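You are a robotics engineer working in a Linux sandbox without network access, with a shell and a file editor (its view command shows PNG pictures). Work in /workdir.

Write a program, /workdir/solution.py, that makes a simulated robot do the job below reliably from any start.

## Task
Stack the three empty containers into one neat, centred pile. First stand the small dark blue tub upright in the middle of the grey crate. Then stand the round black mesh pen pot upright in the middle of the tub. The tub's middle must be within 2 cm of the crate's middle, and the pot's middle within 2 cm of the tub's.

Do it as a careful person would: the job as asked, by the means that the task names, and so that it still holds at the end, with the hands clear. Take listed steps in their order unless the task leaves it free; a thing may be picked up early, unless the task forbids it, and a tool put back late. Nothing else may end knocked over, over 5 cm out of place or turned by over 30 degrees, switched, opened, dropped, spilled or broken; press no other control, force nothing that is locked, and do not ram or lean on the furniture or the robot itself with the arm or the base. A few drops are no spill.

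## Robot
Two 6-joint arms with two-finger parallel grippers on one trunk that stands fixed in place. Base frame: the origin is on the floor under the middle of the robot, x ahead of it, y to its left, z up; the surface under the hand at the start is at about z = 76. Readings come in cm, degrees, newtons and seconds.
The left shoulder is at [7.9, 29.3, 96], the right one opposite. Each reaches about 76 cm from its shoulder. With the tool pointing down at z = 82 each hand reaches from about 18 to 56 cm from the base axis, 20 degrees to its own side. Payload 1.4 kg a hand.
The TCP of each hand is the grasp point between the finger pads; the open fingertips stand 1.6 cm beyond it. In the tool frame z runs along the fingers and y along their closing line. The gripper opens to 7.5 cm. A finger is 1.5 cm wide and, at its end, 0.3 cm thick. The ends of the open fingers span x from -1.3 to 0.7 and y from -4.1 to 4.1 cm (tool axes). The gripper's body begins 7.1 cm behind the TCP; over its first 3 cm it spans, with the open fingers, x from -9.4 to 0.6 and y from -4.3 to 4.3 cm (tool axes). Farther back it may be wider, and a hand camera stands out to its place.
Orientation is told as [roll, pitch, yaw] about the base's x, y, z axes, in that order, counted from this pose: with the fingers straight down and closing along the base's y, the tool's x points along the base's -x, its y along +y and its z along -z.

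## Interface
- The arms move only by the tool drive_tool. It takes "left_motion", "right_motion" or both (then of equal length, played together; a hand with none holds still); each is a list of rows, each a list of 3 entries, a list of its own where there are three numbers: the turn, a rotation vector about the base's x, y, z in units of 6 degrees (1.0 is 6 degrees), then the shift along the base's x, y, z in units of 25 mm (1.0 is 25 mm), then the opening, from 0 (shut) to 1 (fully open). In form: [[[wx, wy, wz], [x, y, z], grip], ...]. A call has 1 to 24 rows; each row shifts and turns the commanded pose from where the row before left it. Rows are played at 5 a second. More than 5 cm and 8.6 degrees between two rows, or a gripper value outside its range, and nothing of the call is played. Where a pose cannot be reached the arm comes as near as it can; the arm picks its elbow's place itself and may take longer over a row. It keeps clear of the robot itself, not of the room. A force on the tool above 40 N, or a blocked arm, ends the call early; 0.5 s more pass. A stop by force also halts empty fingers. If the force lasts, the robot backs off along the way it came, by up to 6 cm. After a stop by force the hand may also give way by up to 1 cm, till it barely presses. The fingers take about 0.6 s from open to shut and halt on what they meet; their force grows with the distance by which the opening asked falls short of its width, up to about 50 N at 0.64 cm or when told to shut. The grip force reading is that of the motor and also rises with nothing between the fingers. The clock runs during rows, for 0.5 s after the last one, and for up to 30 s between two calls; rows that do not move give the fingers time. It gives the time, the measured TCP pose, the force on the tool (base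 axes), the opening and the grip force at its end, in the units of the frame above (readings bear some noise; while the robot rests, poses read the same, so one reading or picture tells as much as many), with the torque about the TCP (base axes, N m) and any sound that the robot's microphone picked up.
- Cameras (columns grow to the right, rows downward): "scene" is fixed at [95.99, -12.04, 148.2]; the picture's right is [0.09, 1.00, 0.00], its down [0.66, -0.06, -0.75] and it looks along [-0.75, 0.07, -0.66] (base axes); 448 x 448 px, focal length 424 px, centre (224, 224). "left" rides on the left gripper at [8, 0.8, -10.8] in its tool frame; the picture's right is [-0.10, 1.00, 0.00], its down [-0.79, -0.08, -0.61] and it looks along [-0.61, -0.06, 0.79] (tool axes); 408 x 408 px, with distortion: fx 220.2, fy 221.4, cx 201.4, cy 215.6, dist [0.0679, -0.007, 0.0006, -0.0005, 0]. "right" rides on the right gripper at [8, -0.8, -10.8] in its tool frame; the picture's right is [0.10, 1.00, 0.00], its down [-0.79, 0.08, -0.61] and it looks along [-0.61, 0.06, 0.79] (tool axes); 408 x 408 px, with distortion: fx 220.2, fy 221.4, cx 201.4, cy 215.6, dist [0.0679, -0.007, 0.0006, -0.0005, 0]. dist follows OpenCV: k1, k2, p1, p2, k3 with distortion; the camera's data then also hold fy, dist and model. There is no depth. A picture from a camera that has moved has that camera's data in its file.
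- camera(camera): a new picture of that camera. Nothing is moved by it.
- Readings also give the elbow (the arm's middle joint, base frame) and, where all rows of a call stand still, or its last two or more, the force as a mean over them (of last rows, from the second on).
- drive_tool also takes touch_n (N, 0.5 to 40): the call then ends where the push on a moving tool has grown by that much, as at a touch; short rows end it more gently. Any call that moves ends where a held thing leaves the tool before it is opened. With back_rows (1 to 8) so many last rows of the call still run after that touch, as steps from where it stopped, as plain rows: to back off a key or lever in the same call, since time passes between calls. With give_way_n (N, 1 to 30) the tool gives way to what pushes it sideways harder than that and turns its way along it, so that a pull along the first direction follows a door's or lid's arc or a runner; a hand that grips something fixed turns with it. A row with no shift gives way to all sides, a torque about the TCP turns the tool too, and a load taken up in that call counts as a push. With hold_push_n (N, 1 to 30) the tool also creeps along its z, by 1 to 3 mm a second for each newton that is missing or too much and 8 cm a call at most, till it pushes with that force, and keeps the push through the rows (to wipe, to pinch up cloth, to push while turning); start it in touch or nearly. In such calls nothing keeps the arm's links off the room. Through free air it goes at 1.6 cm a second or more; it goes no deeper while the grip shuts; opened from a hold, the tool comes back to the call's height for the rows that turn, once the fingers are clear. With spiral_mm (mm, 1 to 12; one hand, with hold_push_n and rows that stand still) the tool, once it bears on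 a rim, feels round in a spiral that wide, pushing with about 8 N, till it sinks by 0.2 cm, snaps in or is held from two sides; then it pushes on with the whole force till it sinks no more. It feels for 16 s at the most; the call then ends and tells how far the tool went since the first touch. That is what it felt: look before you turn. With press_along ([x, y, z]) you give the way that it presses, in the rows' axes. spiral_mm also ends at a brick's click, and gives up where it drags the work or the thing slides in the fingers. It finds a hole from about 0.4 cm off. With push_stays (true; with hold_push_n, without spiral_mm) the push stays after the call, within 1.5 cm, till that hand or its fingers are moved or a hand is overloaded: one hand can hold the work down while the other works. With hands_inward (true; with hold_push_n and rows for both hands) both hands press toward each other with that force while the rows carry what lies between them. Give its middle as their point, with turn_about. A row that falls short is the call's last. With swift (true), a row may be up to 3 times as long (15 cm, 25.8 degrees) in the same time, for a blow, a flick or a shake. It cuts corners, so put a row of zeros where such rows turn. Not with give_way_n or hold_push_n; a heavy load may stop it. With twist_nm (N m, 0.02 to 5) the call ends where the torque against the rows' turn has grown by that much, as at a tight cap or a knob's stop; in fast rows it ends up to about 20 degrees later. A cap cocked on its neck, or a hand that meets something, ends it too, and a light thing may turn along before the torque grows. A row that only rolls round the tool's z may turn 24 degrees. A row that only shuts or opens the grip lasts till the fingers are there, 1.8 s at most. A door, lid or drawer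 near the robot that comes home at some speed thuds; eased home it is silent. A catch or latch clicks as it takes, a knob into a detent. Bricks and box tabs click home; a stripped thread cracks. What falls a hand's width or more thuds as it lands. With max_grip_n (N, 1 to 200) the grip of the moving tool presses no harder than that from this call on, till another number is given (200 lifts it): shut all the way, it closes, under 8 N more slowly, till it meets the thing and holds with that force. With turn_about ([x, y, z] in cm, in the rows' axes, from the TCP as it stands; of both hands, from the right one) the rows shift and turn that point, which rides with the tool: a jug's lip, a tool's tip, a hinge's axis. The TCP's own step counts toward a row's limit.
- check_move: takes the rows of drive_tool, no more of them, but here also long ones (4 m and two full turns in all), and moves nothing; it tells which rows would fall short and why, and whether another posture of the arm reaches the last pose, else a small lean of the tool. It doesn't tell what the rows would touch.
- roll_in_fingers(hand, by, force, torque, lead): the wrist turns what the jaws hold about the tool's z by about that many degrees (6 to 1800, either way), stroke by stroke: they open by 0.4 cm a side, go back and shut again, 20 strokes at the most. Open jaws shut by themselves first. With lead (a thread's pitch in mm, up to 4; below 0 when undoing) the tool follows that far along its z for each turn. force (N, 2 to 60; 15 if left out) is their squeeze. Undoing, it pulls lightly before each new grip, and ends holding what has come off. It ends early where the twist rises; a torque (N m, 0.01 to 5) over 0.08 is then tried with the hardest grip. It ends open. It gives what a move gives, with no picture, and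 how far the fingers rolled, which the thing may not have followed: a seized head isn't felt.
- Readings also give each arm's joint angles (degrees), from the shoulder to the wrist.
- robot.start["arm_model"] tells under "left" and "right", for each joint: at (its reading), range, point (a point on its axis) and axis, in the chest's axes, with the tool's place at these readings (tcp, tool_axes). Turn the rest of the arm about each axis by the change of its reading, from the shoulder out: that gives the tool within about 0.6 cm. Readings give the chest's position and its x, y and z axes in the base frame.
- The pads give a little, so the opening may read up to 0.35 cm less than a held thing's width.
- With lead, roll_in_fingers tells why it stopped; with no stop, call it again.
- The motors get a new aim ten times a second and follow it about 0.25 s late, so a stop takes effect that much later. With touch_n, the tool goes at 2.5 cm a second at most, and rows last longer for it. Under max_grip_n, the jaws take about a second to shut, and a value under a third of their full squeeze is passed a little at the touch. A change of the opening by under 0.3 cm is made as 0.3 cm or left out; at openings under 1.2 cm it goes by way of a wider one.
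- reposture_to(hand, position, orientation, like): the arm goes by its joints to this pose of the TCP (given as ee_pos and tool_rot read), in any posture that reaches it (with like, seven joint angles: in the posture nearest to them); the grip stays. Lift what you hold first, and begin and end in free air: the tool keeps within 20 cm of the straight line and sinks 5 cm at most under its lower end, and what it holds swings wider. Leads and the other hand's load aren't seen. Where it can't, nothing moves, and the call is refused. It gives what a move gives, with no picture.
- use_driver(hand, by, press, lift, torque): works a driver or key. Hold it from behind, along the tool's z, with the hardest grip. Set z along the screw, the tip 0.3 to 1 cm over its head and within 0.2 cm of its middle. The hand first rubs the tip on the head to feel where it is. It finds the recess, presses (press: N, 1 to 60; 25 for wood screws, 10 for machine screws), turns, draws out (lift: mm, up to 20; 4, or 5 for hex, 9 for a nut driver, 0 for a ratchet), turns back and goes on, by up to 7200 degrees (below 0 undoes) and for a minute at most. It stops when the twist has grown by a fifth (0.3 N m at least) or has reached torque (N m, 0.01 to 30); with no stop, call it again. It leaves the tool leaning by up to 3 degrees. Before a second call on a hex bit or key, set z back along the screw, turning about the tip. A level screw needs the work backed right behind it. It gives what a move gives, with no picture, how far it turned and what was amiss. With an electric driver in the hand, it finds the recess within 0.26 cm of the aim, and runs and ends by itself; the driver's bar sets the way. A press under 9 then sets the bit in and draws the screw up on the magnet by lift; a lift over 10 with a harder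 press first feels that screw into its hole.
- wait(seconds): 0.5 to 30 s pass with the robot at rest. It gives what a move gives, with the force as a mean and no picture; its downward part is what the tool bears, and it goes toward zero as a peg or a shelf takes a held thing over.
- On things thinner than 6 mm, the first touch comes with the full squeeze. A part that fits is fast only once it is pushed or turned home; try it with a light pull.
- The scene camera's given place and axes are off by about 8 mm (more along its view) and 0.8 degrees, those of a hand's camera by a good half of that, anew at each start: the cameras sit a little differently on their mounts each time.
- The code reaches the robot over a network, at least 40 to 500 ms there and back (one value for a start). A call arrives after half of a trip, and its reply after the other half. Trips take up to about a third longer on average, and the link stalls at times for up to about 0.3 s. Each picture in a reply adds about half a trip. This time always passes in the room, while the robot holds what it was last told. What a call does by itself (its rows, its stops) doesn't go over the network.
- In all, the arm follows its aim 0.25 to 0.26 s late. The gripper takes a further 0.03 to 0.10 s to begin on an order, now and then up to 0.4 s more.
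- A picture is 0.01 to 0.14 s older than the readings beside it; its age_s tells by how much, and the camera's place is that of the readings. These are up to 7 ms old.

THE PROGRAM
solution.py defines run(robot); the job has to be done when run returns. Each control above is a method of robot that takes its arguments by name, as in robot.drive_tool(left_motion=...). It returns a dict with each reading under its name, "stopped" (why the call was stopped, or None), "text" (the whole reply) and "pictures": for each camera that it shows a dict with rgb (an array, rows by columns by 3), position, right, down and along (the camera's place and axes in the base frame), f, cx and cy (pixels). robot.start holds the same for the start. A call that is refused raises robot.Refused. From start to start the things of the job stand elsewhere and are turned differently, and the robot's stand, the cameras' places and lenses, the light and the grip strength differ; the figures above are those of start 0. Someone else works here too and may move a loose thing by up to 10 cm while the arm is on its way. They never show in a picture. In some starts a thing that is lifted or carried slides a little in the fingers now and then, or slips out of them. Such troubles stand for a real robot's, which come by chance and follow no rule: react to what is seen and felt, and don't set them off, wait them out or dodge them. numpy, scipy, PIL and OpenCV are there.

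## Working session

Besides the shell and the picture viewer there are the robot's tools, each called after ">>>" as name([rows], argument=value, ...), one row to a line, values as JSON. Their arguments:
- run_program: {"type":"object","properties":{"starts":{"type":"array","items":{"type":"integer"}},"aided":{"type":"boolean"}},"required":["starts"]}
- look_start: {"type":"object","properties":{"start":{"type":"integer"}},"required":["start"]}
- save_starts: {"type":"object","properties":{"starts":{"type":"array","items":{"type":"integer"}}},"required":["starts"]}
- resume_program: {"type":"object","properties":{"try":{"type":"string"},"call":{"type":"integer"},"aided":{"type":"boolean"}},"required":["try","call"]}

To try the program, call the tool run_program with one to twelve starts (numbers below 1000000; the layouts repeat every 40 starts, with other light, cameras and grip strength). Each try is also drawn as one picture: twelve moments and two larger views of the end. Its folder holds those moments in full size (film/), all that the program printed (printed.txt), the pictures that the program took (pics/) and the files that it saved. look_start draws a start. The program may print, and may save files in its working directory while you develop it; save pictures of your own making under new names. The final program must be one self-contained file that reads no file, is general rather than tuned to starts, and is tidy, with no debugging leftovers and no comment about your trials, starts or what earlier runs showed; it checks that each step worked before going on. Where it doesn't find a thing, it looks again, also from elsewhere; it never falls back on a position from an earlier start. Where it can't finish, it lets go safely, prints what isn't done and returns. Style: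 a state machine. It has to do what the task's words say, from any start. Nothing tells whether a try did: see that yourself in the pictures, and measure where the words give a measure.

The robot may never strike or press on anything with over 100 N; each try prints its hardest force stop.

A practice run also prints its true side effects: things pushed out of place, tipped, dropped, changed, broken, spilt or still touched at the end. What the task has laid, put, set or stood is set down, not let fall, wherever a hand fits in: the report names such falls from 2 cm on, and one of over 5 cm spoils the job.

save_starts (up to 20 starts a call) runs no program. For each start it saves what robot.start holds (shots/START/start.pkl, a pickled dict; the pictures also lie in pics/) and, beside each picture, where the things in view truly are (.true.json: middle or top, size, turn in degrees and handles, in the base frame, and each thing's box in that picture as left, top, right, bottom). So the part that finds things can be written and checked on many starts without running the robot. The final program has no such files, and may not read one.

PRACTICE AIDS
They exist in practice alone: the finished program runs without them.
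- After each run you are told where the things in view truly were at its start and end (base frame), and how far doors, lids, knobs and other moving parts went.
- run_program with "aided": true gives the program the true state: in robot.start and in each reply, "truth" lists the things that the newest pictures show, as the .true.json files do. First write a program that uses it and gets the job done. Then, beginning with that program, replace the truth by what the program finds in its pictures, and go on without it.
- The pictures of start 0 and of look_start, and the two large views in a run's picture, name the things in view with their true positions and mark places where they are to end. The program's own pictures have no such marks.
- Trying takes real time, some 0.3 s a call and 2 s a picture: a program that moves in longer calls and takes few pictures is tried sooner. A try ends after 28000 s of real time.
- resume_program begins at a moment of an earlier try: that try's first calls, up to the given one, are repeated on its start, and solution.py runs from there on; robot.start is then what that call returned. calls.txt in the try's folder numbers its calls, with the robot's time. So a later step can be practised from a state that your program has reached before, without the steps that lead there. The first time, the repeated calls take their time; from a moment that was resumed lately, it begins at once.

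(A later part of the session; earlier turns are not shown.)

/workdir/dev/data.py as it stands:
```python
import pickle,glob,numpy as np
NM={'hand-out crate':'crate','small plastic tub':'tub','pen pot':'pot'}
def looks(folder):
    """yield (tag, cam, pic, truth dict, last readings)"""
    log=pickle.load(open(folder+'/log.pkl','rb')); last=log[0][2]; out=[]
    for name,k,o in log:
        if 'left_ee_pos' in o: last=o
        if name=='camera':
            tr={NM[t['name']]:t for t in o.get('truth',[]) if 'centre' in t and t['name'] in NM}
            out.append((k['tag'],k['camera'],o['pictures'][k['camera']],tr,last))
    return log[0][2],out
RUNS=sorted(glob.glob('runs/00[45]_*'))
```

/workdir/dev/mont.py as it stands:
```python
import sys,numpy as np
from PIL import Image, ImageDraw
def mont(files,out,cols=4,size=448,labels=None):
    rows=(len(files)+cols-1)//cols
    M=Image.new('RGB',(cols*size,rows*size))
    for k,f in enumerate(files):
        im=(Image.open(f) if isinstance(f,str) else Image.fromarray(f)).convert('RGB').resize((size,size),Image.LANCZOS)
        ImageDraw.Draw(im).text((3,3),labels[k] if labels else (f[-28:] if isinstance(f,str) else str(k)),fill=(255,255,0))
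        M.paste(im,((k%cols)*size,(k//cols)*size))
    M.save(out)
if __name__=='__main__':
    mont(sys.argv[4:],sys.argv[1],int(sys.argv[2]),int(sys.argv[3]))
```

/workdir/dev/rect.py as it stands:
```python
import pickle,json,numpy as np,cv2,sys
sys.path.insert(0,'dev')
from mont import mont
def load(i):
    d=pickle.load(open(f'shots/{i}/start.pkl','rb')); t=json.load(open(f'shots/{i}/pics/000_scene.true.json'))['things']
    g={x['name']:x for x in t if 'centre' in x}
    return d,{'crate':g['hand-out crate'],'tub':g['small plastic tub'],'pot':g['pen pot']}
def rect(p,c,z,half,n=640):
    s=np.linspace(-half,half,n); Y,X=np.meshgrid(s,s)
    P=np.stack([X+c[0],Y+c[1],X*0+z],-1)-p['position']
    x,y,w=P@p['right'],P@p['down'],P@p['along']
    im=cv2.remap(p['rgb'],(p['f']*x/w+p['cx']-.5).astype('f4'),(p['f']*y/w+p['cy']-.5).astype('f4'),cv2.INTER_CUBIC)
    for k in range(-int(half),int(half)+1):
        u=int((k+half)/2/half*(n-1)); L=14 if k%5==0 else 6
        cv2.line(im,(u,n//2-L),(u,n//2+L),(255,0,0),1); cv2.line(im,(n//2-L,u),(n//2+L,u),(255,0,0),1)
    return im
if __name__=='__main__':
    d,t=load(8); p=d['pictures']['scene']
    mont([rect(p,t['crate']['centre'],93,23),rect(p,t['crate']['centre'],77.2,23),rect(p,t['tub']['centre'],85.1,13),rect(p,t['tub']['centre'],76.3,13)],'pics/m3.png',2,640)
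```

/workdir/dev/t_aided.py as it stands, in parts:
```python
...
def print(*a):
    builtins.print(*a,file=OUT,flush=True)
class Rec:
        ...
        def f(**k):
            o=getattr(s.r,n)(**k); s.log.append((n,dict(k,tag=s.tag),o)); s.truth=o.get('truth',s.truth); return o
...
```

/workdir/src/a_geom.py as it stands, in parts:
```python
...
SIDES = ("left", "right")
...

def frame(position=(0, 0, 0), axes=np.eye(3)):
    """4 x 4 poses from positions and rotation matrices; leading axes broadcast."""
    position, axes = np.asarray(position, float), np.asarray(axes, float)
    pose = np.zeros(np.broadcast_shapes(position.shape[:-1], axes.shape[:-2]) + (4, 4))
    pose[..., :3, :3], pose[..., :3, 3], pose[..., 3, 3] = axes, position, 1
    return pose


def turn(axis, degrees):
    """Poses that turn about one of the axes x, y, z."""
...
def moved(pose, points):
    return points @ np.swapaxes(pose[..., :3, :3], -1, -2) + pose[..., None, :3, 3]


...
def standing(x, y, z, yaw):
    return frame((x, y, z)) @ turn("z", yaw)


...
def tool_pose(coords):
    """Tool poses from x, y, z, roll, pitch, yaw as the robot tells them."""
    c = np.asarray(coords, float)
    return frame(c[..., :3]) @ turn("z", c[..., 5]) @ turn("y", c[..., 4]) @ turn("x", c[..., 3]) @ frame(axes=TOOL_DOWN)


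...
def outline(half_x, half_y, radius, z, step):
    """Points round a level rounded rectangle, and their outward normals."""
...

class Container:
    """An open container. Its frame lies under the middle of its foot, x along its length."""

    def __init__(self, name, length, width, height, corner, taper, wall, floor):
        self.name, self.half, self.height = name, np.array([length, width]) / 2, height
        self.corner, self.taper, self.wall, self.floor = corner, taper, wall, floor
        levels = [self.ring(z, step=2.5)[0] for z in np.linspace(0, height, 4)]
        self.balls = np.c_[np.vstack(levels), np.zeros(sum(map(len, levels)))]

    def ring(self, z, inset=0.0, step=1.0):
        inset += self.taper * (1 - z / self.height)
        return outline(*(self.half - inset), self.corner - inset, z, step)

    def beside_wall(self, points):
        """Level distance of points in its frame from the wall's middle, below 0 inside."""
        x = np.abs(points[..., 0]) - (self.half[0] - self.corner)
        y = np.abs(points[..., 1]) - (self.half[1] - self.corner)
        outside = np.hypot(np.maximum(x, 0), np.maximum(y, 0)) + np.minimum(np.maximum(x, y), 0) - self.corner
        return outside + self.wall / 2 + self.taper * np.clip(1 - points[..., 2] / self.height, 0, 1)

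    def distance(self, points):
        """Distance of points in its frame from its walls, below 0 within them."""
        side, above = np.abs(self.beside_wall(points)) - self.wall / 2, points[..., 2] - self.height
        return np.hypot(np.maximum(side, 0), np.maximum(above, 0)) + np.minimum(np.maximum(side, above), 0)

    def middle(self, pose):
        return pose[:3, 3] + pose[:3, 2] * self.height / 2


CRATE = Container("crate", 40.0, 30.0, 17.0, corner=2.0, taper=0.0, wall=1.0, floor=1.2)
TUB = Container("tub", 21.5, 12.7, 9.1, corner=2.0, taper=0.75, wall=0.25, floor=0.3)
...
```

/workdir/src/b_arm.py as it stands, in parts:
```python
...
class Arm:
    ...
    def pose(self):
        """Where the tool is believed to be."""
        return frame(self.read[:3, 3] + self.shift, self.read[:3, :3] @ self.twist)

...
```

```bash
cd /workdir && python - <<'EOF'
import re
s=open('src/a_geom.py').read()
i=s.index('CRATE = Container')
s=s[:i].rstrip()+'\n'
s=s.replace('''class Container:
    """An open container. Its frame lies under the middle of its foot, x along its length."""

    def __init__(self, name, length, width, height, corner, taper, wall, floor):
        self.name, self.half, self.height = name, np.array([length, width]) / 2, height
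        self.corner, self.taper, self.wall, self.floor = corner, taper, wall, floor
        levels = [self.ring(z, step=2.5)[0] for z in np.linspace(0, height, 4)]
        self.balls = np.c_[np.vstack(levels), np.zeros(sum(map(len, levels)))]
''','''# ------------------------------------------------------------------ the containers

# How an edge looks: weights of the steps, from outside to inside, in brightness, in brightness
# either way, in colour away from the table's orange, and in colour toward blue.
LIGHT_GREY = (1.0, 0.0, 1.0, -1.0)
DARK_GREY = (-0.5, 0.5, 1.2, -2.0)
BLUE = (0.0, 0.0, 0.0, 3.0)
LIT = (1.0, 0.0, 0.0, 0.0)


def edges(points, outward, look, tangents=None):
    """Rows of point, outward direction, tangent and look. Edges are level unless tangents are given."""
    tangents = np.cross(outward, (0, 0, 1)) if tangents is None else tangents
    return np.hstack([np.broadcast_to(part, (len(points), np.shape(part)[-1])) for part in (points, outward, tangents, look)])


class Container:
    """An open container. Its frame lies under the middle of its foot, x along its length."""

    opaque = True
    yaws = range(0, 180, 3)

    def __init__(self, name, length, width, height, corner, taper, wall, floor):
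        self.name, self.half, self.height = name, np.array([length, width]) / 2, height
        self.corner, self.taper, self.wall, self.floor = corner, taper, wall, floor
        levels = [self.ring(z, step=2.5)[0] for z in np.linspace(0, height, 4)]
        self.balls = np.c_[np.vstack(levels), np.zeros(sum(map(len, levels)))]
        self.fine_rim = self.ring(height, step=0.15)
''')
s+='''
    def faces(self, eye, points, normals):
        """Whether the wall's outer face at these points is turned toward the eye."""
        return ((eye - points) * (normals - (0, 0, self.taper / self.height))).sum(-1) > 0

    def flanks(self, eye, look):
        """The two upright edges of its silhouette."""
        points, normals = self.fine_rim
        front = self.faces(eye, points, normals)
        flanks = [np.zeros((0, 13))]
        for i in np.nonzero(front != np.roll(front, 1))[0]:
            down = -self.taper * normals[i] - (0, 0, self.height)
            shares = np.linspace(0.12, 0.88, int(self.height))[:, None]
            flanks.append(edges(points[i] + shares * down, normals[i], look, down / np.linalg.norm(down)))
        return np.vstack(flanks)

    def hides(self, eye, points):
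        """Which of the points in its frame lie behind its walls."""
        rays = eye - points
        last = np.clip((self.height - points[:, 2]) / np.maximum(rays[:, 2], 1e-3), 0, 1)
        side = self.beside_wall(points + np.linspace(0.02, 1, 10)[:, None, None] * last[:, None] * rays)
        return (side.min(0) < self.wall / 2 - 0.1) & (side.max(0) > -self.wall / 2 - 0.1) & (last > 0.002)


class Crate(Container):
    def __init__(self):
        super().__init__("crate", 40.0, 30.0, 17.0, corner=2.0, taper=0.0, wall=1.0, floor=1.2)
        inner, normals = self.ring(self.height, self.wall, 1.2)
        hole, sides = outline(1.25, 1.25, 0, self.floor, 1.25)
        grid = [(4.256 * (i - 3.5), 4.82 * (j - 2), 0) for i in range(8) for j in range(5)]
        self.rings = [edges(*self.ring(self.height, 0, 1.2), LIGHT_GREY), edges(inner, -normals, LIT),
                      np.vstack([edges(hole + place, -sides, LIGHT_GREY) for place in grid])]
        self.foot = edges(*self.ring(0, 0, 1.2), LIGHT_GREY)

    def edges(self, eye):
        outer, inner, holes = self.rings
        shown = [holes[~self.hides(eye, holes[:, :3])], self.flanks(eye, LIGHT_GREY),
                 self.foot[self.faces(eye, self.foot[:, :3], self.foot[:, 3:6])]]
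        return np.vstack(shown + [outer, inner] * int(eye[2] > self.height + 2))


class Tub(Container):
    def __init__(self):
        super().__init__("tub", 21.5, 12.7, 9.1, corner=2.0, taper=0.75, wall=0.25, floor=0.3)
        self.rings = [edges(*self.ring(z, 0, 0.5), BLUE) for z in (self.height, 0)]

    def edges(self, eye):
        rim, foot = self.rings
        near = self.faces(eye, rim[:, :3], rim[:, 3:6])
        return np.vstack([rim[~near], edges(rim[near, :3], rim[near, 3:6], LIT), self.flanks(eye, BLUE),
                          foot[self.faces(eye, foot[:, :3], foot[:, 3:6])]])


class Pot(Container):
    opaque = False
    yaws = [0]

    def __init__(self):
        super().__init__("pot", 8.0, 8.0, 9.8, corner=4.0, taper=0.0, wall=0.35, floor=0.3)
        self.band = np.array([0.17, 0.17, 0.25])  # half the section of the wire bands at its rim and foot
        rim = self.height - self.band[2]
        inner, normals = self.ring(rim, 0.45, 0.4)
        self.rings = [edges(*self.ring(rim, -0.1, 0.4), DARK_GREY), edges(inner, -normals, DARK_GREY),
                      edges(*self.ring(self.band[2], 0, 0.4), DARK_GREY)]
        self.bands = [self.ring(z, self.band[0], 0.4) for z in (rim, self.band[2])]

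    def edges(self, eye):
        shown = [self.flanks(eye, DARK_GREY)]
        for (points, normals), signs in zip(self.bands, [(1, -1), (1,)]):
            tangents = np.cross(normals, (0, 0, 1))
            across = np.cross(eye - points, tangents) * np.sign(eye[2] - points[:, 2:])
            across /= np.linalg.norm(across * self.band, axis=1, keepdims=True)
            shown += [edges(points + s * across * self.band**2, s * across, DARK_GREY, tangents) for s in signs]
        return np.vstack(shown)


CRATE, TUB, POT = Crate(), Tub(), Pot()
'''
open('src/a_geom.py','w').write(s)
EOF
cat > src/d_see.py <<'EOF'


# ------------------------------------------------------------------ seeing

BLURS = 0.7 * 2.0 ** np.arange(4)


class Picture:
    """A camera's picture as three maps (brightness, lack of orange, blueness), each at several blurs."""

    def __init__(self, camera, data):
        self.camera, self.size = camera, np.array(data["rgb"].shape[1::-1])
        axes = Rotation.from_matrix(np.transpose([data["right"], data["down"], data["along"]])).as_matrix()
        self.told = frame(data["position"], axes)
        self.focal = np.array([data["f"], data.get("fy", data["f"])])
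        self.centre, self.lens = np.array([data["cx"], data["cy"]]) - 0.5, data.get("dist", np.zeros(5))
        colour = np.vstack([cv2.GaussianBlur(data["rgb"].astype(np.float32), (0, 0), blur) for blur in BLURS]) + 10
        hue = np.log(colour[..., 2] / colour[..., 0]) - 0.1
        self.maps = np.dstack([np.log(colour.mean(-1)), np.minimum(hue, 0), np.maximum(hue, 0)])
        self.covered = np.zeros(data["rgb"].shape[:2], np.uint8)

    def pixels(self, pose, points):
        """Where base points show with the camera at this pose; far outside if they lie behind it."""
        local = (points - pose[:3, 3]) @ pose[:3, :3]
        x, y = (local[..., i] / np.maximum(local[..., 2], 1e-3) for i in (0, 1))
        k1, k2, p1, p2, k3 = self.lens
        r2 = np.minimum(x * x + y * y, 3)
        gain = 1 + r2 * (k1 + r2 * (k2 + r2 * k3)) + 2 * (p1 * np.clip(y, -2, 2) + p2 * np.clip(x, -2, 2))
        return np.stack([x * gain + p2 * r2, y * gain + p1 * r2], -1) * self.focal + self.centre

    def shows(self, pixels):
        inside = ((pixels > 2) & (pixels < self.size - 3)).all(-1)
        column, row = np.moveaxis(np.clip(pixels, 0, self.size - 1).astype(int), -1, 0)
        return inside & (self.covered[row, column] == 0)

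    def sample(self, pixels, spacing):
        """The maps at a grid of pixels, blurred to suit the spacing between them."""
        level = np.clip(np.round(np.log2(np.maximum(spacing, 0.1) / 1.1)), 0, len(BLURS) - 1)
        where = np.clip(pixels, 0, self.size - 1) + level[..., None] * (0, self.size[1])
        return cv2.remap(self.maps, where.astype(np.float32), None, cv2.INTER_LINEAR)

    def cover(self, pose, balls):
        """Marks what a convex part of the robot, given as balls, may hide."""
        balls = balls[(balls[:, :3] - pose[:3, 3]) @ pose[:3, 2] > balls[:, 3] + 1]
        if len(balls):
            circle = turn("z", np.arange(0, 360, 45))[:, :3, 0] @ pose[:3, :3].T
            points = self.pixels(pose, balls[:, None, :3] + balls[:, None, 3:] * circle).reshape(-1, 2)
            cv2.fillConvexPoly(self.covered, cv2.convexHull(np.clip(points, -3000, 3000).astype(np.int32)), 1)


class Freedom:
    """A way in which some bodies may be off together: shifts and turns about a pivot, and their usual sizes."""

    def __init__(self, bodies, pivot, shift, rotation):
        self.bodies, self.pivot = bodies, pivot
        self.spread = np.r_[np.broadcast_to(shift, 3), np.radians(np.broadcast_to(rotation, 3))]

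    def motion(self, amounts):
        step = amounts * self.spread
        return self.pivot @ frame(step[:3], cv2.Rodrigues(step[3:])[0]) @ np.linalg.inv(self.pivot)

    def slopes(self, points, gradients):
        """How a quantity with these gradients at these points changes with the six amounts."""
        axes, levers = self.pivot[:3, :3], points - self.pivot[:3, 3]
        return np.hstack([gradients @ axes, np.cross(levers, gradients) @ axes]) * self.spread


def visible_edges(picture, poses, shape):
    """The shape's edges, in its own frame, that the picture should show."""
    eye = poses[picture.camera][:3, 3]
    rows = shape.edges(moved(np.linalg.inv(poses[shape]), eye[None])[0])
    points = moved(poses[shape], rows[:, :3])
    shown = picture.shows(picture.pixels(poses[picture.camera], points))
    for other in (CRATE, TUB):
        if other in poses and other is not shape:
            back = np.linalg.inv(poses[other])
            shown[shown] = ~other.hides(moved(back, eye[None])[0], moved(back, points[shown]))
    return rows[shown]


def match_edges(picture, poses, shape, rows, freedoms, doubt):
    """Seeks each edge point across its edge. Gives slopes and misses in units of the search's width, and supports."""
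    camera, axes = poses[picture.camera], poses[shape][:3, :3]
    points, outward, tangents = moved(poses[shape], rows[:, :3]), rows[:, 3:6] @ axes.T, rows[:, 6:9] @ axes.T
    at = picture.pixels(camera, points)
    flow = (picture.pixels(camera, points + 0.01 * np.eye(3)[:, None]) - at) / 0.01
    along = np.einsum("knp,nk->np", flow, tangents)
    length = np.linalg.norm(along, axis=1) + 1e-6
    across = along[:, ::-1] * (1, -1) / length[:, None]
    across *= np.sign(np.einsum("knp,nk,np->n", flow, outward, across))[:, None]
    gradients = np.einsum("knp,np->nk", flow, across)
    slopes = np.hstack([((shape in f.bodies) - (picture.camera in f.bodies)) * f.slopes(points, gradients) for f in freedoms])
    width = np.sqrt(1 + 0.06**2 * (gradients**2).sum(1) + doubt**2 * (slopes**2).sum(1))
    spacing = np.maximum(width / 3, 0.8)
    offsets = np.arange(-10, 11) * spacing[:, None]
    line = at[:, None] + offsets[..., None] * across[:, None]
    reach = along * (np.clip(0.35 * length, 1.5, 6) / length)[:, None]
    profile = sum(picture.sample(line + k * reach[:, None], spacing[:, None]) for k in (-1, -0.5, 0, 0.5, 1)) / 5
    step, look = profile[:, :-2] - profile[:, 2:], rows[:, None, 9:]
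    response = np.maximum((step * look[..., [0, 2, 3]]).sum(-1) + abs(step[..., 0]) * look[..., 1], 0)
    before, peak, after = response[:, :-2], response[:, 1:-1], response[:, 2:]
    between = 0.5 * (after - before) / np.maximum(2 * peak - before - after, 1e-6)
    miss = (offsets[:, 2:-2] + np.clip(between, -0.5, 0.5) * spacing[:, None]) / width[:, None]
    odds = ((peak >= before) & (peak > after)) * peak**2 / (peak**2 + 0.13**2) * np.exp(-0.5 * miss**2)
    total = odds.sum(1) + 1e-9
    weight = np.sqrt(total / (total + 0.15))
    return slopes * (weight / width)[:, None], weight * (odds * miss).sum(1) / total, odds.max(1)


class Fit:
    """Poses of cameras and shapes that bring the shapes' edges onto those in the pictures."""

    def __init__(self, pictures, poses, freedoms, start=None, doubts=(0.8, 0.55, 0.4, 0.27, 0.18, 0.1, 0.05, 0.02, 0, 0)):
        self.amounts = np.zeros(6 * len(freedoms)) if start is None else start.copy()
        pairs = [(picture, shape) for picture in pictures for shape in poses if not isinstance(shape, str)]
        for index, doubt in enumerate(doubts):
            self.poses = dict(poses)
            for freedom, amounts in zip(freedoms, self.amounts.reshape(-1, 6)):
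                motion = freedom.motion(amounts)
                self.poses.update({body: motion @ self.poses[body] for body in freedom.bodies})
            if index % 3 == 0:
                self.rows = {pair: visible_edges(pair[0], self.poses, pair[1]) for pair in pairs}
            self.stiffness, pull, self.support = np.eye(len(self.amounts)), -self.amounts, {}
            for (picture, shape), rows in self.rows.items():
                if len(rows):
                    slopes, misses, support = match_edges(picture, self.poses, shape, rows, freedoms, doubt)
                    self.stiffness += 0.25 * slopes.T @ slopes
                    pull = pull + 0.25 * slopes.T @ misses
                    self.support[picture.camera, shape] = support
            self.amounts += np.linalg.solve(self.stiffness, pull)
        self.score = sum((support - 0.3).sum() for support in self.support.values()) - 0.5 * self.amounts @ self.amounts


def best_fit(pictures, poses, freedoms, tries):
    """The best of several fits: from the poses as they are, and from scattered ones."""
    starts = np.random.default_rng(0).normal(size=(tries, 6 * len(freedoms)))
    fits = [Fit(pictures, poses, freedoms), Fit(pictures, poses, freedoms, doubts=(0.2, 0.15, 0.1, 0.05, 0.02, 0, 0))]
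    fits += [Fit(pictures, poses, freedoms, start, (0.6, 0.5, 0.35, 0.25, 0.15, 0.08, 0.03, 0)) for start in starts]
    best = max(fits, key=lambda fit: fit.score)
    return Fit(pictures, poses, freedoms, best.amounts, (0.05, 0.02, 0, 0))


def likely_places(picture, camera, thing, z, centre, span, count):
    """Places within span of the centre where the thing, standing at that height, suits the picture best."""
    cell = 0.25 if thing is POT else 0.5
    radius = int(np.hypot(*thing.half) / cell) + 2
    ticks = np.arange(-int(span / cell) - radius, int(span / cell) + radius + 1) * cell
    grid = np.dstack(np.meshgrid(centre[0] + ticks, centre[1] + ticks))
    scores = np.zeros((len(thing.yaws),) + grid.shape[:2], np.float32)
    for ring in thing.rings:
        pixels = picture.pixels(camera, np.dstack([grid, np.full(grid.shape[:2], z + ring[0, 2])]))
        spacing = np.linalg.norm(np.gradient(pixels, axis=0), axis=-1)
        image = picture.sample(pixels, 0.7 * spacing) @ ring[0, [9, 11, 12]]
        slope = np.array(np.gradient(image)) * picture.shows(pixels)
        slope = (slope / np.sqrt((slope**2).sum(0) + 0.08**2)).astype(np.float32)
        for score, yaw in zip(scores, thing.yaws):
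            flat = turn("z", yaw)[:2, :2].T
            column, row = np.round(ring[:, :2] @ flat / cell).astype(int).T + radius
            for part, normals in zip(slope[::-1], (ring[:, 3:5] @ flat).T):
                kernel = np.zeros((2 * radius + 1,) * 2, np.float32)
                np.add.at(kernel, (row, column), -normals)
                score += cv2.filter2D(part, -1, kernel, borderType=cv2.BORDER_CONSTANT)
    apart = np.linalg.norm(grid - centre[:2], axis=-1)
    top, places = np.where(apart <= span, scores.max(0), -np.inf), []
    for _ in range(count):
        peak = np.unravel_index(top.argmax(), top.shape)
        if top[peak] > 0:
            places.append(standing(*grid[peak], z, thing.yaws[scores[:, peak[0], peak[1]].argmax()]))
            top[np.linalg.norm(grid - grid[peak], axis=-1) < 2] = -np.inf
    return places
EOF
cat > dev/lib.py <<'EOF'
import sys,os,time,pickle,glob; sys.path.insert(0,'dev')
exec(''.join(open(f).read() for f in sorted(glob.glob('src/*.py'))))
from mont import mont
from rect import load
from data import looks,RUNS
np.set_printoptions(precision=2,suppress=True,floatmode='fixed',linewidth=200)
cv2.setNumThreads(1)
TH={'crate':CRATE,'tub':TUB,'pot':POT}
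def tpose(th,t): return standing(*t['centre'][:2],t['centre'][2]-th.height/2,t['yaw'])
IDS=[i for i in range(200) if os.path.exists(f'shots/{i}/start.pkl')]
def draw(rgb,pic,fit,k=2,gamma=.6):
    im=cv2.resize((255*(rgb/255.)**gamma).astype('u1'),None,fx=k,fy=k,interpolation=cv2.INTER_CUBIC)
    cs,_=cv2.findContours(cv2.resize(pic.covered,None,fx=k,fy=k),cv2.RETR_LIST,cv2.CHAIN_APPROX_SIMPLE); cv2.drawContours(im,cs,-1,(255,0,255),1)
    for (p,sh),rows in fit.rows.items():
        if p is not pic or not len(rows): continue
        uv=pic.pixels(fit.poses[pic.camera],moved(fit.poses[sh],rows[:,:3]))
        for a,b in zip(uv,fit.support[pic.camera,sh]): cv2.circle(im,tuple((np.clip((a+.5)*k*4-2,-9999,9999)).astype(int).tolist()),int(2.5*k),(0,255,0) if b>.5 else (255,255,0) if b>.25 else (255,0,0),-1,cv2.LINE_AA,2)
    return im
def sup(fit): return ' '.join(f'{c[0]}:{getattr(s,"name","f")[0]} {v.mean():.2f}/{len(v)}' for (c,s),v in fit.support.items())
EOF
export OMP_NUM_THREADS=1 OPENBLAS_NUM_THREADS=1
cat > dev/e1.py <<'EOF'
from lib import *
ims=[]
for i in [0,8,16,27,30,75,52,58]:
    d,t=load(i); pic=Picture('scene',d['pictures']['scene']); out=f'{i} '
    for n,th in TH.items():
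        t0=time.time(); c=likely_places(pic,pic.told,th,76,np.array([50,0.]),60,4)
        out+=f"{n} {[round(float(np.linalg.norm(p[:2,3]-t[n]['centre'][:2])),1) for p in c]} {time.time()-t0:.1f}s "
    poses={th:tpose(th,t[n]) for n,th in TH.items()}; poses['scene']=pic.told
    t0=time.time(); f=best_fit([pic],poses,[Freedom(['scene'],pic.told,(.8,.8,1.5),.8)],3)
    print(out,sup(f),round(time.time()-t0,2)); ims.append(draw(d['pictures']['scene']['rgb'],pic,f))
mont(ims[:4],'pics/m.png',2,896)
EOF
python dev/e1.py
```

```text
0 crate [0.5, 5.5, 4.5, 10.5] 1.9s tub [0.5, 2.0, 2.1, 4.5] 1.8s pot [0.7, 64.7, 52.4, 23.9] 0.3s  s:c 0.70/484 s:t 0.51/165 s:p 0.66/198 0.27
8 crate [0.0, 5.0, 4.5, 4.0] 2.0s tub [6.3, 3.9, 3.0, 1.1] 1.6s pot [0.2, 58.8, 65.1, 31.4] 0.3s  s:c 0.72/547 s:t 0.37/204 s:p 0.54/188 0.29
16 crate [2.0, 11.0, 6.5, 2.0] 1.9s tub [1.4, 1.8, 1.4, 9.0] 1.6s pot [2.5, 17.0, 38.0, 65.9] 0.3s  s:c 0.36/445 s:t 0.45/205 s:p 0.69/157 0.26
27 crate [4.3, 1.5, 8.6, 12.6] 1.8s tub [1.0, 3.5, 5.0, 1.1] 1.6s pot [21.4, 1.2, 18.9, 51.5] 0.3s  s:c 0.32/422 s:t 0.59/170 s:p 0.54/159 0.27
30 crate [1.5, 5.5, 10.0, 10.1] 1.9s tub [5.7, 4.5, 7.1, 3.2] 1.6s pot [2.0, 64.8, 54.3, 33.7] 0.3s  s:c 0.59/483 s:t 0.39/205 s:p 0.58/79 0.26
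75 crate [0.5, 4.5, 4.5, 8.5] 1.9s tub [1.6, 2.1, 2.1, 6.1] 1.6s pot [0.4, 24.7, 15.3, 58.3] 0.3s  s:c 0.70/549 s:t 0.38/205 s:p 0.55/198 0.3
52 crate [2.1, 2.5, 6.0, 4.9] 1.8s tub [2.2, 0.5, 4.5, 8.0] 1.9s pot [64.5, 39.6, 64.7, 50.9] 0.4s  s:c 0.67/371 s:t 0.26/205 s:p 0.59/93 0.34
58 crate [1.8, 7.1, 3.2, 11.5] 1.9s tub [0.5, 2.7, 2.0, 3.6] 1.6s pot [2.0, 66.3, 59.6, 59.0] 0.3s  s:c 0.36/471 s:t 0.39/205 s:p 0.63/153 0.33
```

View /workdir/pics/m.png

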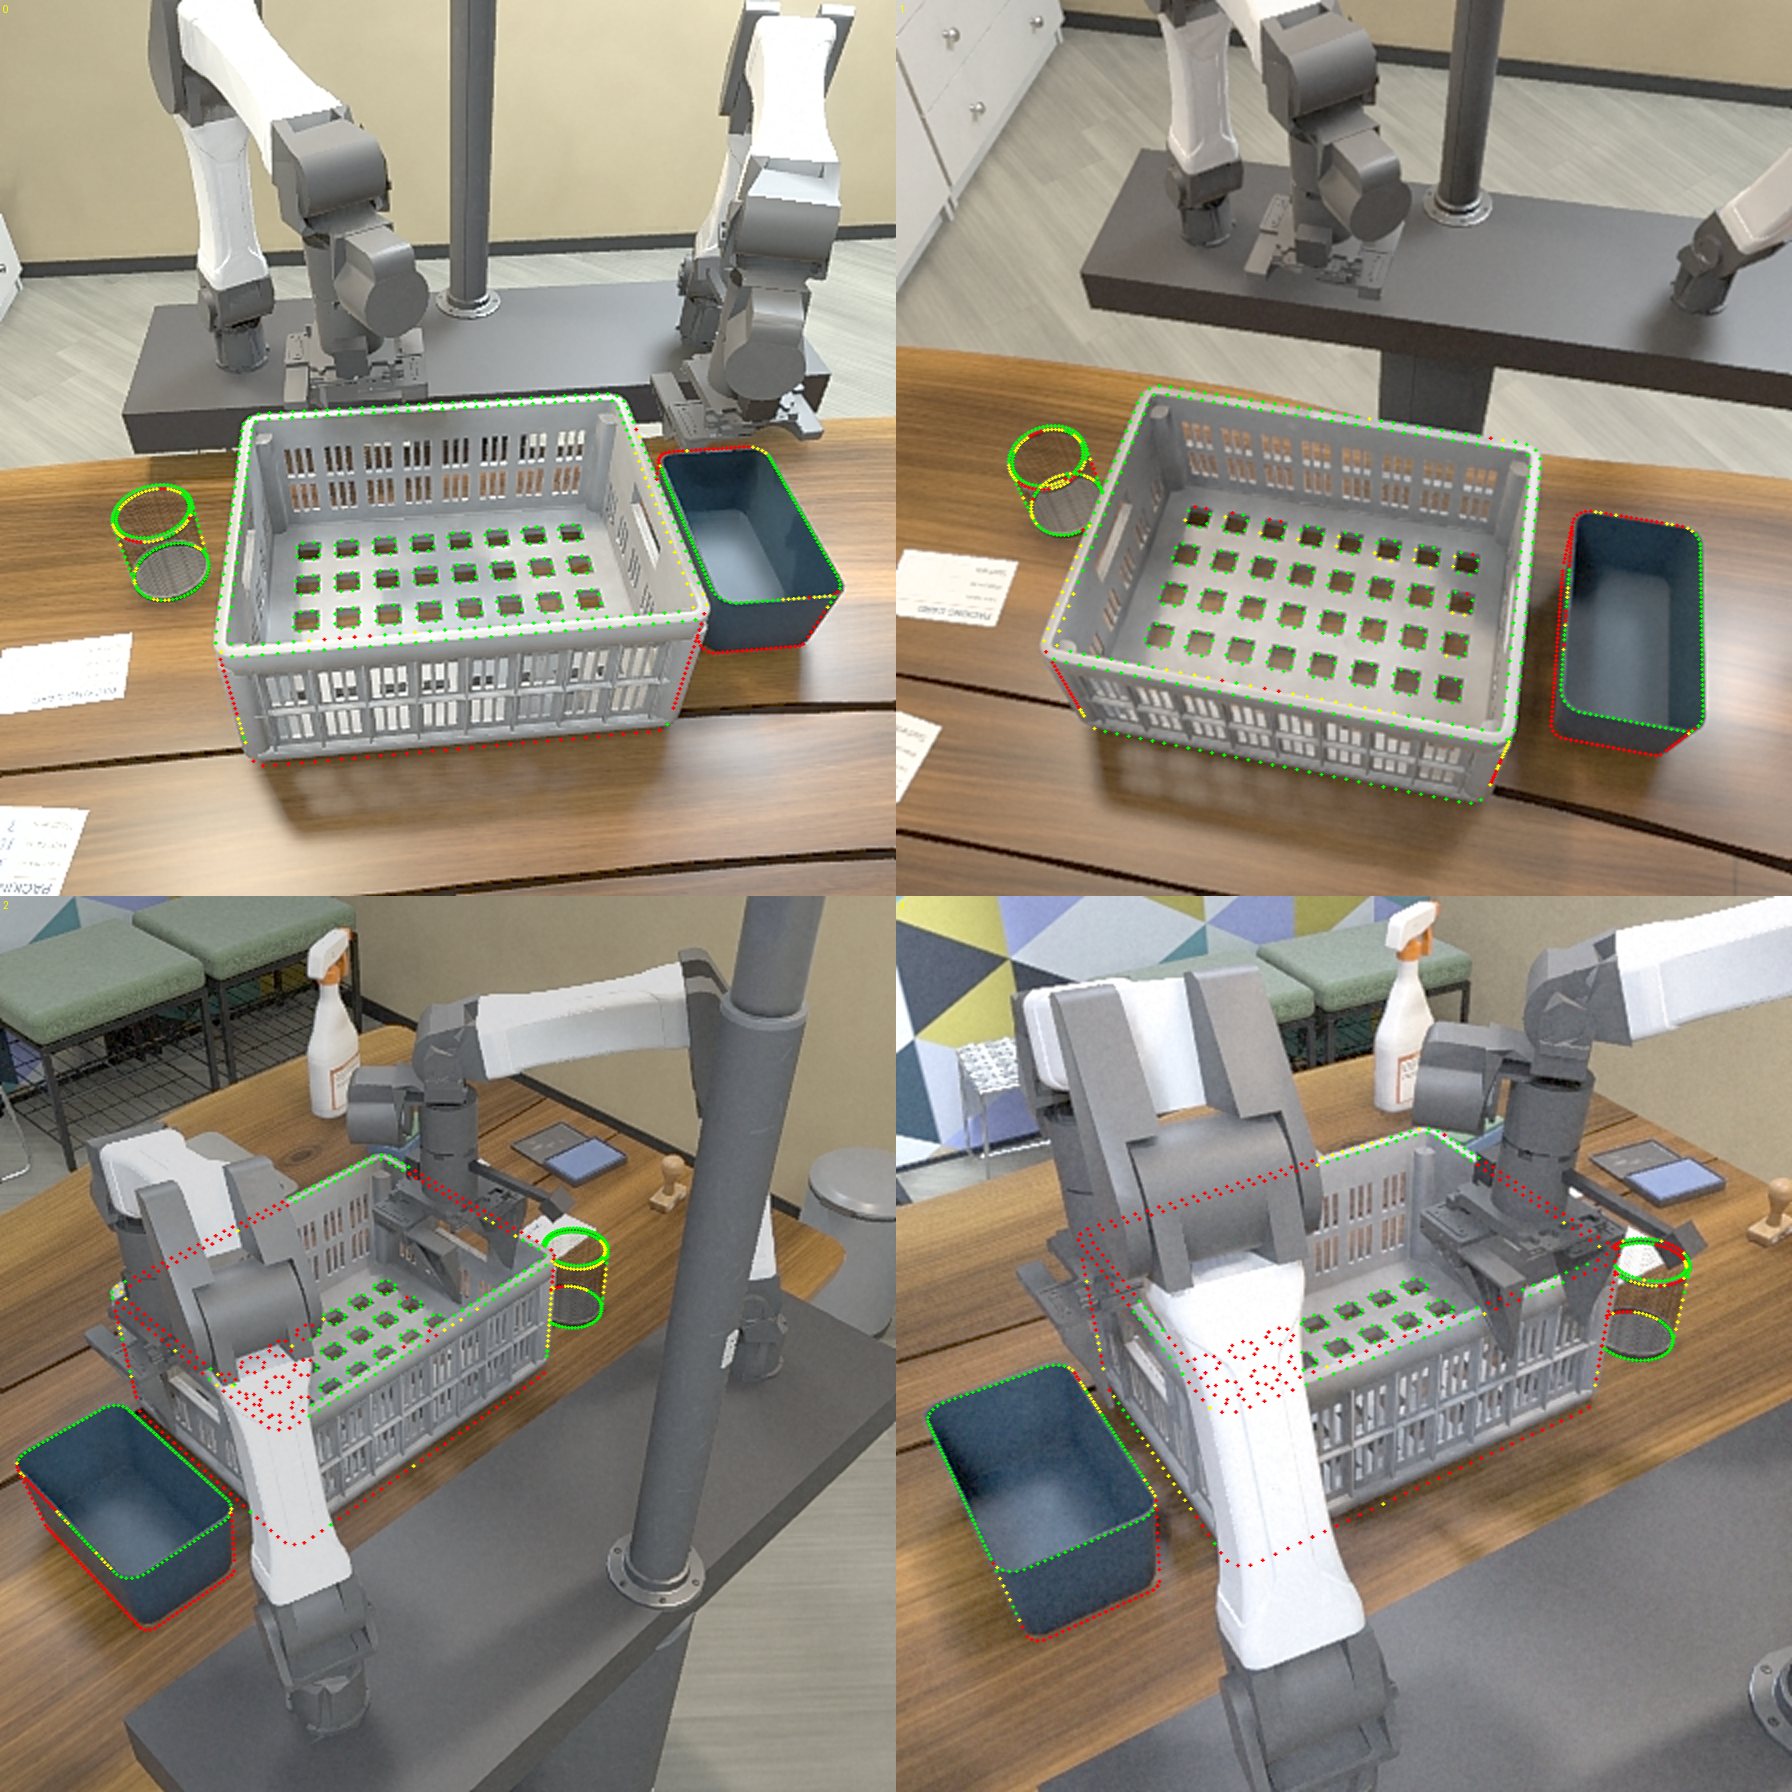

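```bash
cd /workdir && export OMP_NUM_THREADS=1 OPENBLAS_NUM_THREADS=1 && cat > dev/e2.py <<'EOF'
from lib import *
def told_mount(d,side,pic): return np.linalg.inv(tool_pose(np.r_[d[side+'_ee_pos'],d[side+'_tool_rot']]))@pic.told
for side in SIDES:
    M=[];I=[];F=[]
    for i in IDS:
        d,t=load(i); pic=Picture(side,d['pictures'][side]); m=told_mount(d,side,pic)
        M.append(np.r_[m[:3,3],Rotation.from_matrix(m[:3,:3]).as_euler('xyz',degrees=True),pic.focal,pic.centre,d[side+'_width']]); I.append(d['pictures'][side]['rgb'])
    print(np.mean(M,0),np.std(M,0))
s,L=looks('runs/005_start19'); tag,cam,data,tr,rd=[l for l in L if l[0]=='survey' and l[1]=='left'][0]
pic=Picture(cam,data); m=told_mount(rd,'left',pic)
from scipy.optimize import least_squares
def back(uv,f,x0):
    return f(least_squares(lambda p:pic.pixels(m,f(p)[None])[0]-(np.array(uv)/2-.5),x0).x)
for name,y,pts in [('farL',-3.75,[(279,385),(286,420),(287,500),(284,600),(281,700)]),('nearL',-3.75,[(276,388),(215,510),(163,595),(133,637)]),('farR',3.75,[(531,362),(527,400),(540,490),(553,560),(566,617)]),('nearR',3.75,[(533,365),(580,455),(650,555),(693,612)])]:
    print(name,[back(p,lambda q:np.array([q[0],y,q[1]]),[0,0]).round(2).tolist() for p in pts])
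EOF
python dev/e2.py
```

```text
[  7.98   0.78 -10.82 -37.73   0.01  95.60 220.20 221.40 200.90 215.10   7.50] [0.06 0.07 0.02 0.05 0.06 0.06 0.00 0.00 0.00 0.00 0.01]
[  7.98  -0.78 -10.83 -37.73   0.00  84.41 220.20 221.40 200.90 215.10   7.50] [0.04 0.04 0.02 0.06 0.06 0.06 0.00 0.00 0.00 0.00 0.01]
farL [[1.21, -3.75, 0.8], [0.12, -3.75, 0.47], [-1.53, -3.75, -1.4], [-3.15, -3.75, -3.7], [-4.59, -3.75, -5.66]]
nearL [[1.29, -3.75, 0.49], [1.57, -3.75, -4.59], [1.88, -3.75, -6.67], [2.08, -3.75, -7.44]]
farR [[1.56, 3.75, 0.28], [0.24, 3.75, 0.33], [-1.39, 3.75, -1.84], [-2.31, 3.75, -3.52], [-2.78, 3.75, -4.82]]
nearR [[1.59, 3.75, 0.05], [1.76, 3.75, -3.96], [2.32, 3.75, -6.78], [2.56, 3.75, -7.78]]
```

```bash
cd /workdir && export OMP_NUM_THREADS=1 OPENBLAS_NUM_THREADS=1 && cat > dev/e3.py <<'EOF'
from lib import *
from scipy.optimize import least_squares
def told_mount(d,side,pic): return np.linalg.inv(tool_pose(np.r_[d[side+'_ee_pos'],d[side+'_tool_rot']]))@pic.told
D=[]
for i in IDS:
    d,t=load(i)
    for side in SIDES:
        pic=Picture(side,d['pictures'][side]); D.append((pic,told_mount(d,side,pic),d[side+'_width'],d['pictures'][side]['rgb']))
class F:
    name='f'
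    def __init__(s,V,o):
        rows=[]
        for sg in(1,-1):
            for line,out in((V[0],(0,-1,0)),(V[1],(0,1,0))):
                for a,b in zip(line[:-1],line[1:]):
                    n=int(np.linalg.norm(b-a)/.25); P=a+(b-a)*((np.arange(n)+.5)/n)[:,None]; m=np.array([1,sg,1])
                    rows.append(edges((P+(0,o/2,0))*m,np.array(out)*m+(0,0,.3),DARK_GREY,(b-a)/np.linalg.norm(b-a)*m))
        s.r=np.vstack(rows)
    def edges(s,eye): return s.r
def V(p): return [np.array([(.55,0,p[0]),(p[1],0,p[2]),(p[3],0,-.5),(p[4],0,-3.5)]),np.array([(.55,p[5],p[0]),(.55,p[6],0),(.55,p[7],-2),(.55,p[8],-4.5)])]
p=np.array([1.6,-.9,1.5,-2.2,-4.2,.2,.5,1.,1.9])
def fitall(p,DD,tries):
    out=[]
    for pic,m,o,rgb in DD:
        f=F(V(p),o); out.append(best_fit([pic],{pic.camera:m,f:np.eye(4)},[Freedom([pic.camera],m,(.35,.35,.6),.5)],tries))
    return out
for it in range(5):
    fs=fitall(p,D[:90],3); A=np.array([f.amounts for f in fs]); sp=np.array([list(f.support.values())[0].mean() for f in fs])
    print(p,'sup',np.percentile(sp,[10,50,90]),'mean',A.mean(0),'sd',A.std(0))
    # collect matched pixels, then bundle adjust vertices with per-picture mounts eliminated
    H=np.eye(len(p))*4; g=np.zeros(len(p))
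    for (pic,m,o,rgb),f in zip(D,fs):
        sh=[k for k in f.poses if not isinstance(k,str)][0]; rows=sh.r; fr=[Freedom([pic.camera],m,(.35,.35,.6),.5)]
        Jm,miss,su=match_edges(pic,f.poses,sh,rows,fr,.08)
        tr=[Freedom([sh],np.eye(4),1,0)]; G,_,_=match_edges(pic,f.poses,sh,rows,tr,.045); G=G[:,:3]
        Jp=[]
        for k in range(len(p)):
            q=p.copy(); q[k]+=1e-5; r2=F(V(q),o).r; Jp.append(((r2[:,:3]-rows[:,:3])/1e-5*G).sum(1))
        Jp=np.array(Jp).T; Hm=Jm.T@Jm*.25+np.eye(6); gm=.25*Jm.T@miss-f.amounts; C=.25*Jp.T@Jm
        H+=.25*Jp.T@Jp-C@np.linalg.solve(Hm,C.T); g+=.25*Jp.T@miss-C@np.linalg.solve(Hm,gm)
    p=p+np.linalg.solve(H,g)
print(p)
mont([draw(D[k][3],D[k][0],fs[k]) for k in list(np.argsort(sp)[:3])+[0,1,2]],'pics/m.png',3,600)
EOF
python dev/e3.py
```

```text
[ 1.60 -0.90  1.50 -2.20 -4.20  0.20  0.50  1.00  1.90] sup [0.67 0.75 0.81] mean [0.07 0.35 0.38 0.42 0.01 0.05] sd [0.80 0.83 0.77 0.24 0.36 0.42]
[ 1.51 -0.79  1.37 -2.26 -4.14  0.18  0.42  0.96  2.05] sup [0.72 0.79 0.86] mean [ 0.07  0.27  0.34 -0.07 -0.02 -0.00] sd [0.80 0.83 0.76 0.24 0.35 0.40]
[ 1.49 -0.75  1.36 -2.24 -4.13  0.18  0.42  0.95  2.05] sup [0.72 0.79 0.86] mean [ 0.07  0.30  0.30 -0.07 -0.02  0.00] sd [0.80 0.84 0.76 0.24 0.35 0.41]
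[ 1.48 -0.74  1.36 -2.24 -4.12  0.18  0.42  0.94  2.04] sup [0.72 0.79 0.86] mean [ 0.07  0.32  0.29 -0.08 -0.02  0.00] sd [0.80 0.84 0.76 0.24 0.35 0.41]
[ 1.47 -0.73  1.37 -2.23 -4.12  0.18  0.42  0.94  2.04] sup [0.72 0.79 0.86] mean [ 0.08  0.33  0.29 -0.08 -0.02  0.00] sd [0.80 0.84 0.76 0.24 0.35 0.41]
[ 1.47 -0.73  1.37 -2.23 -4.12  0.18  0.42  0.94  2.04]
```

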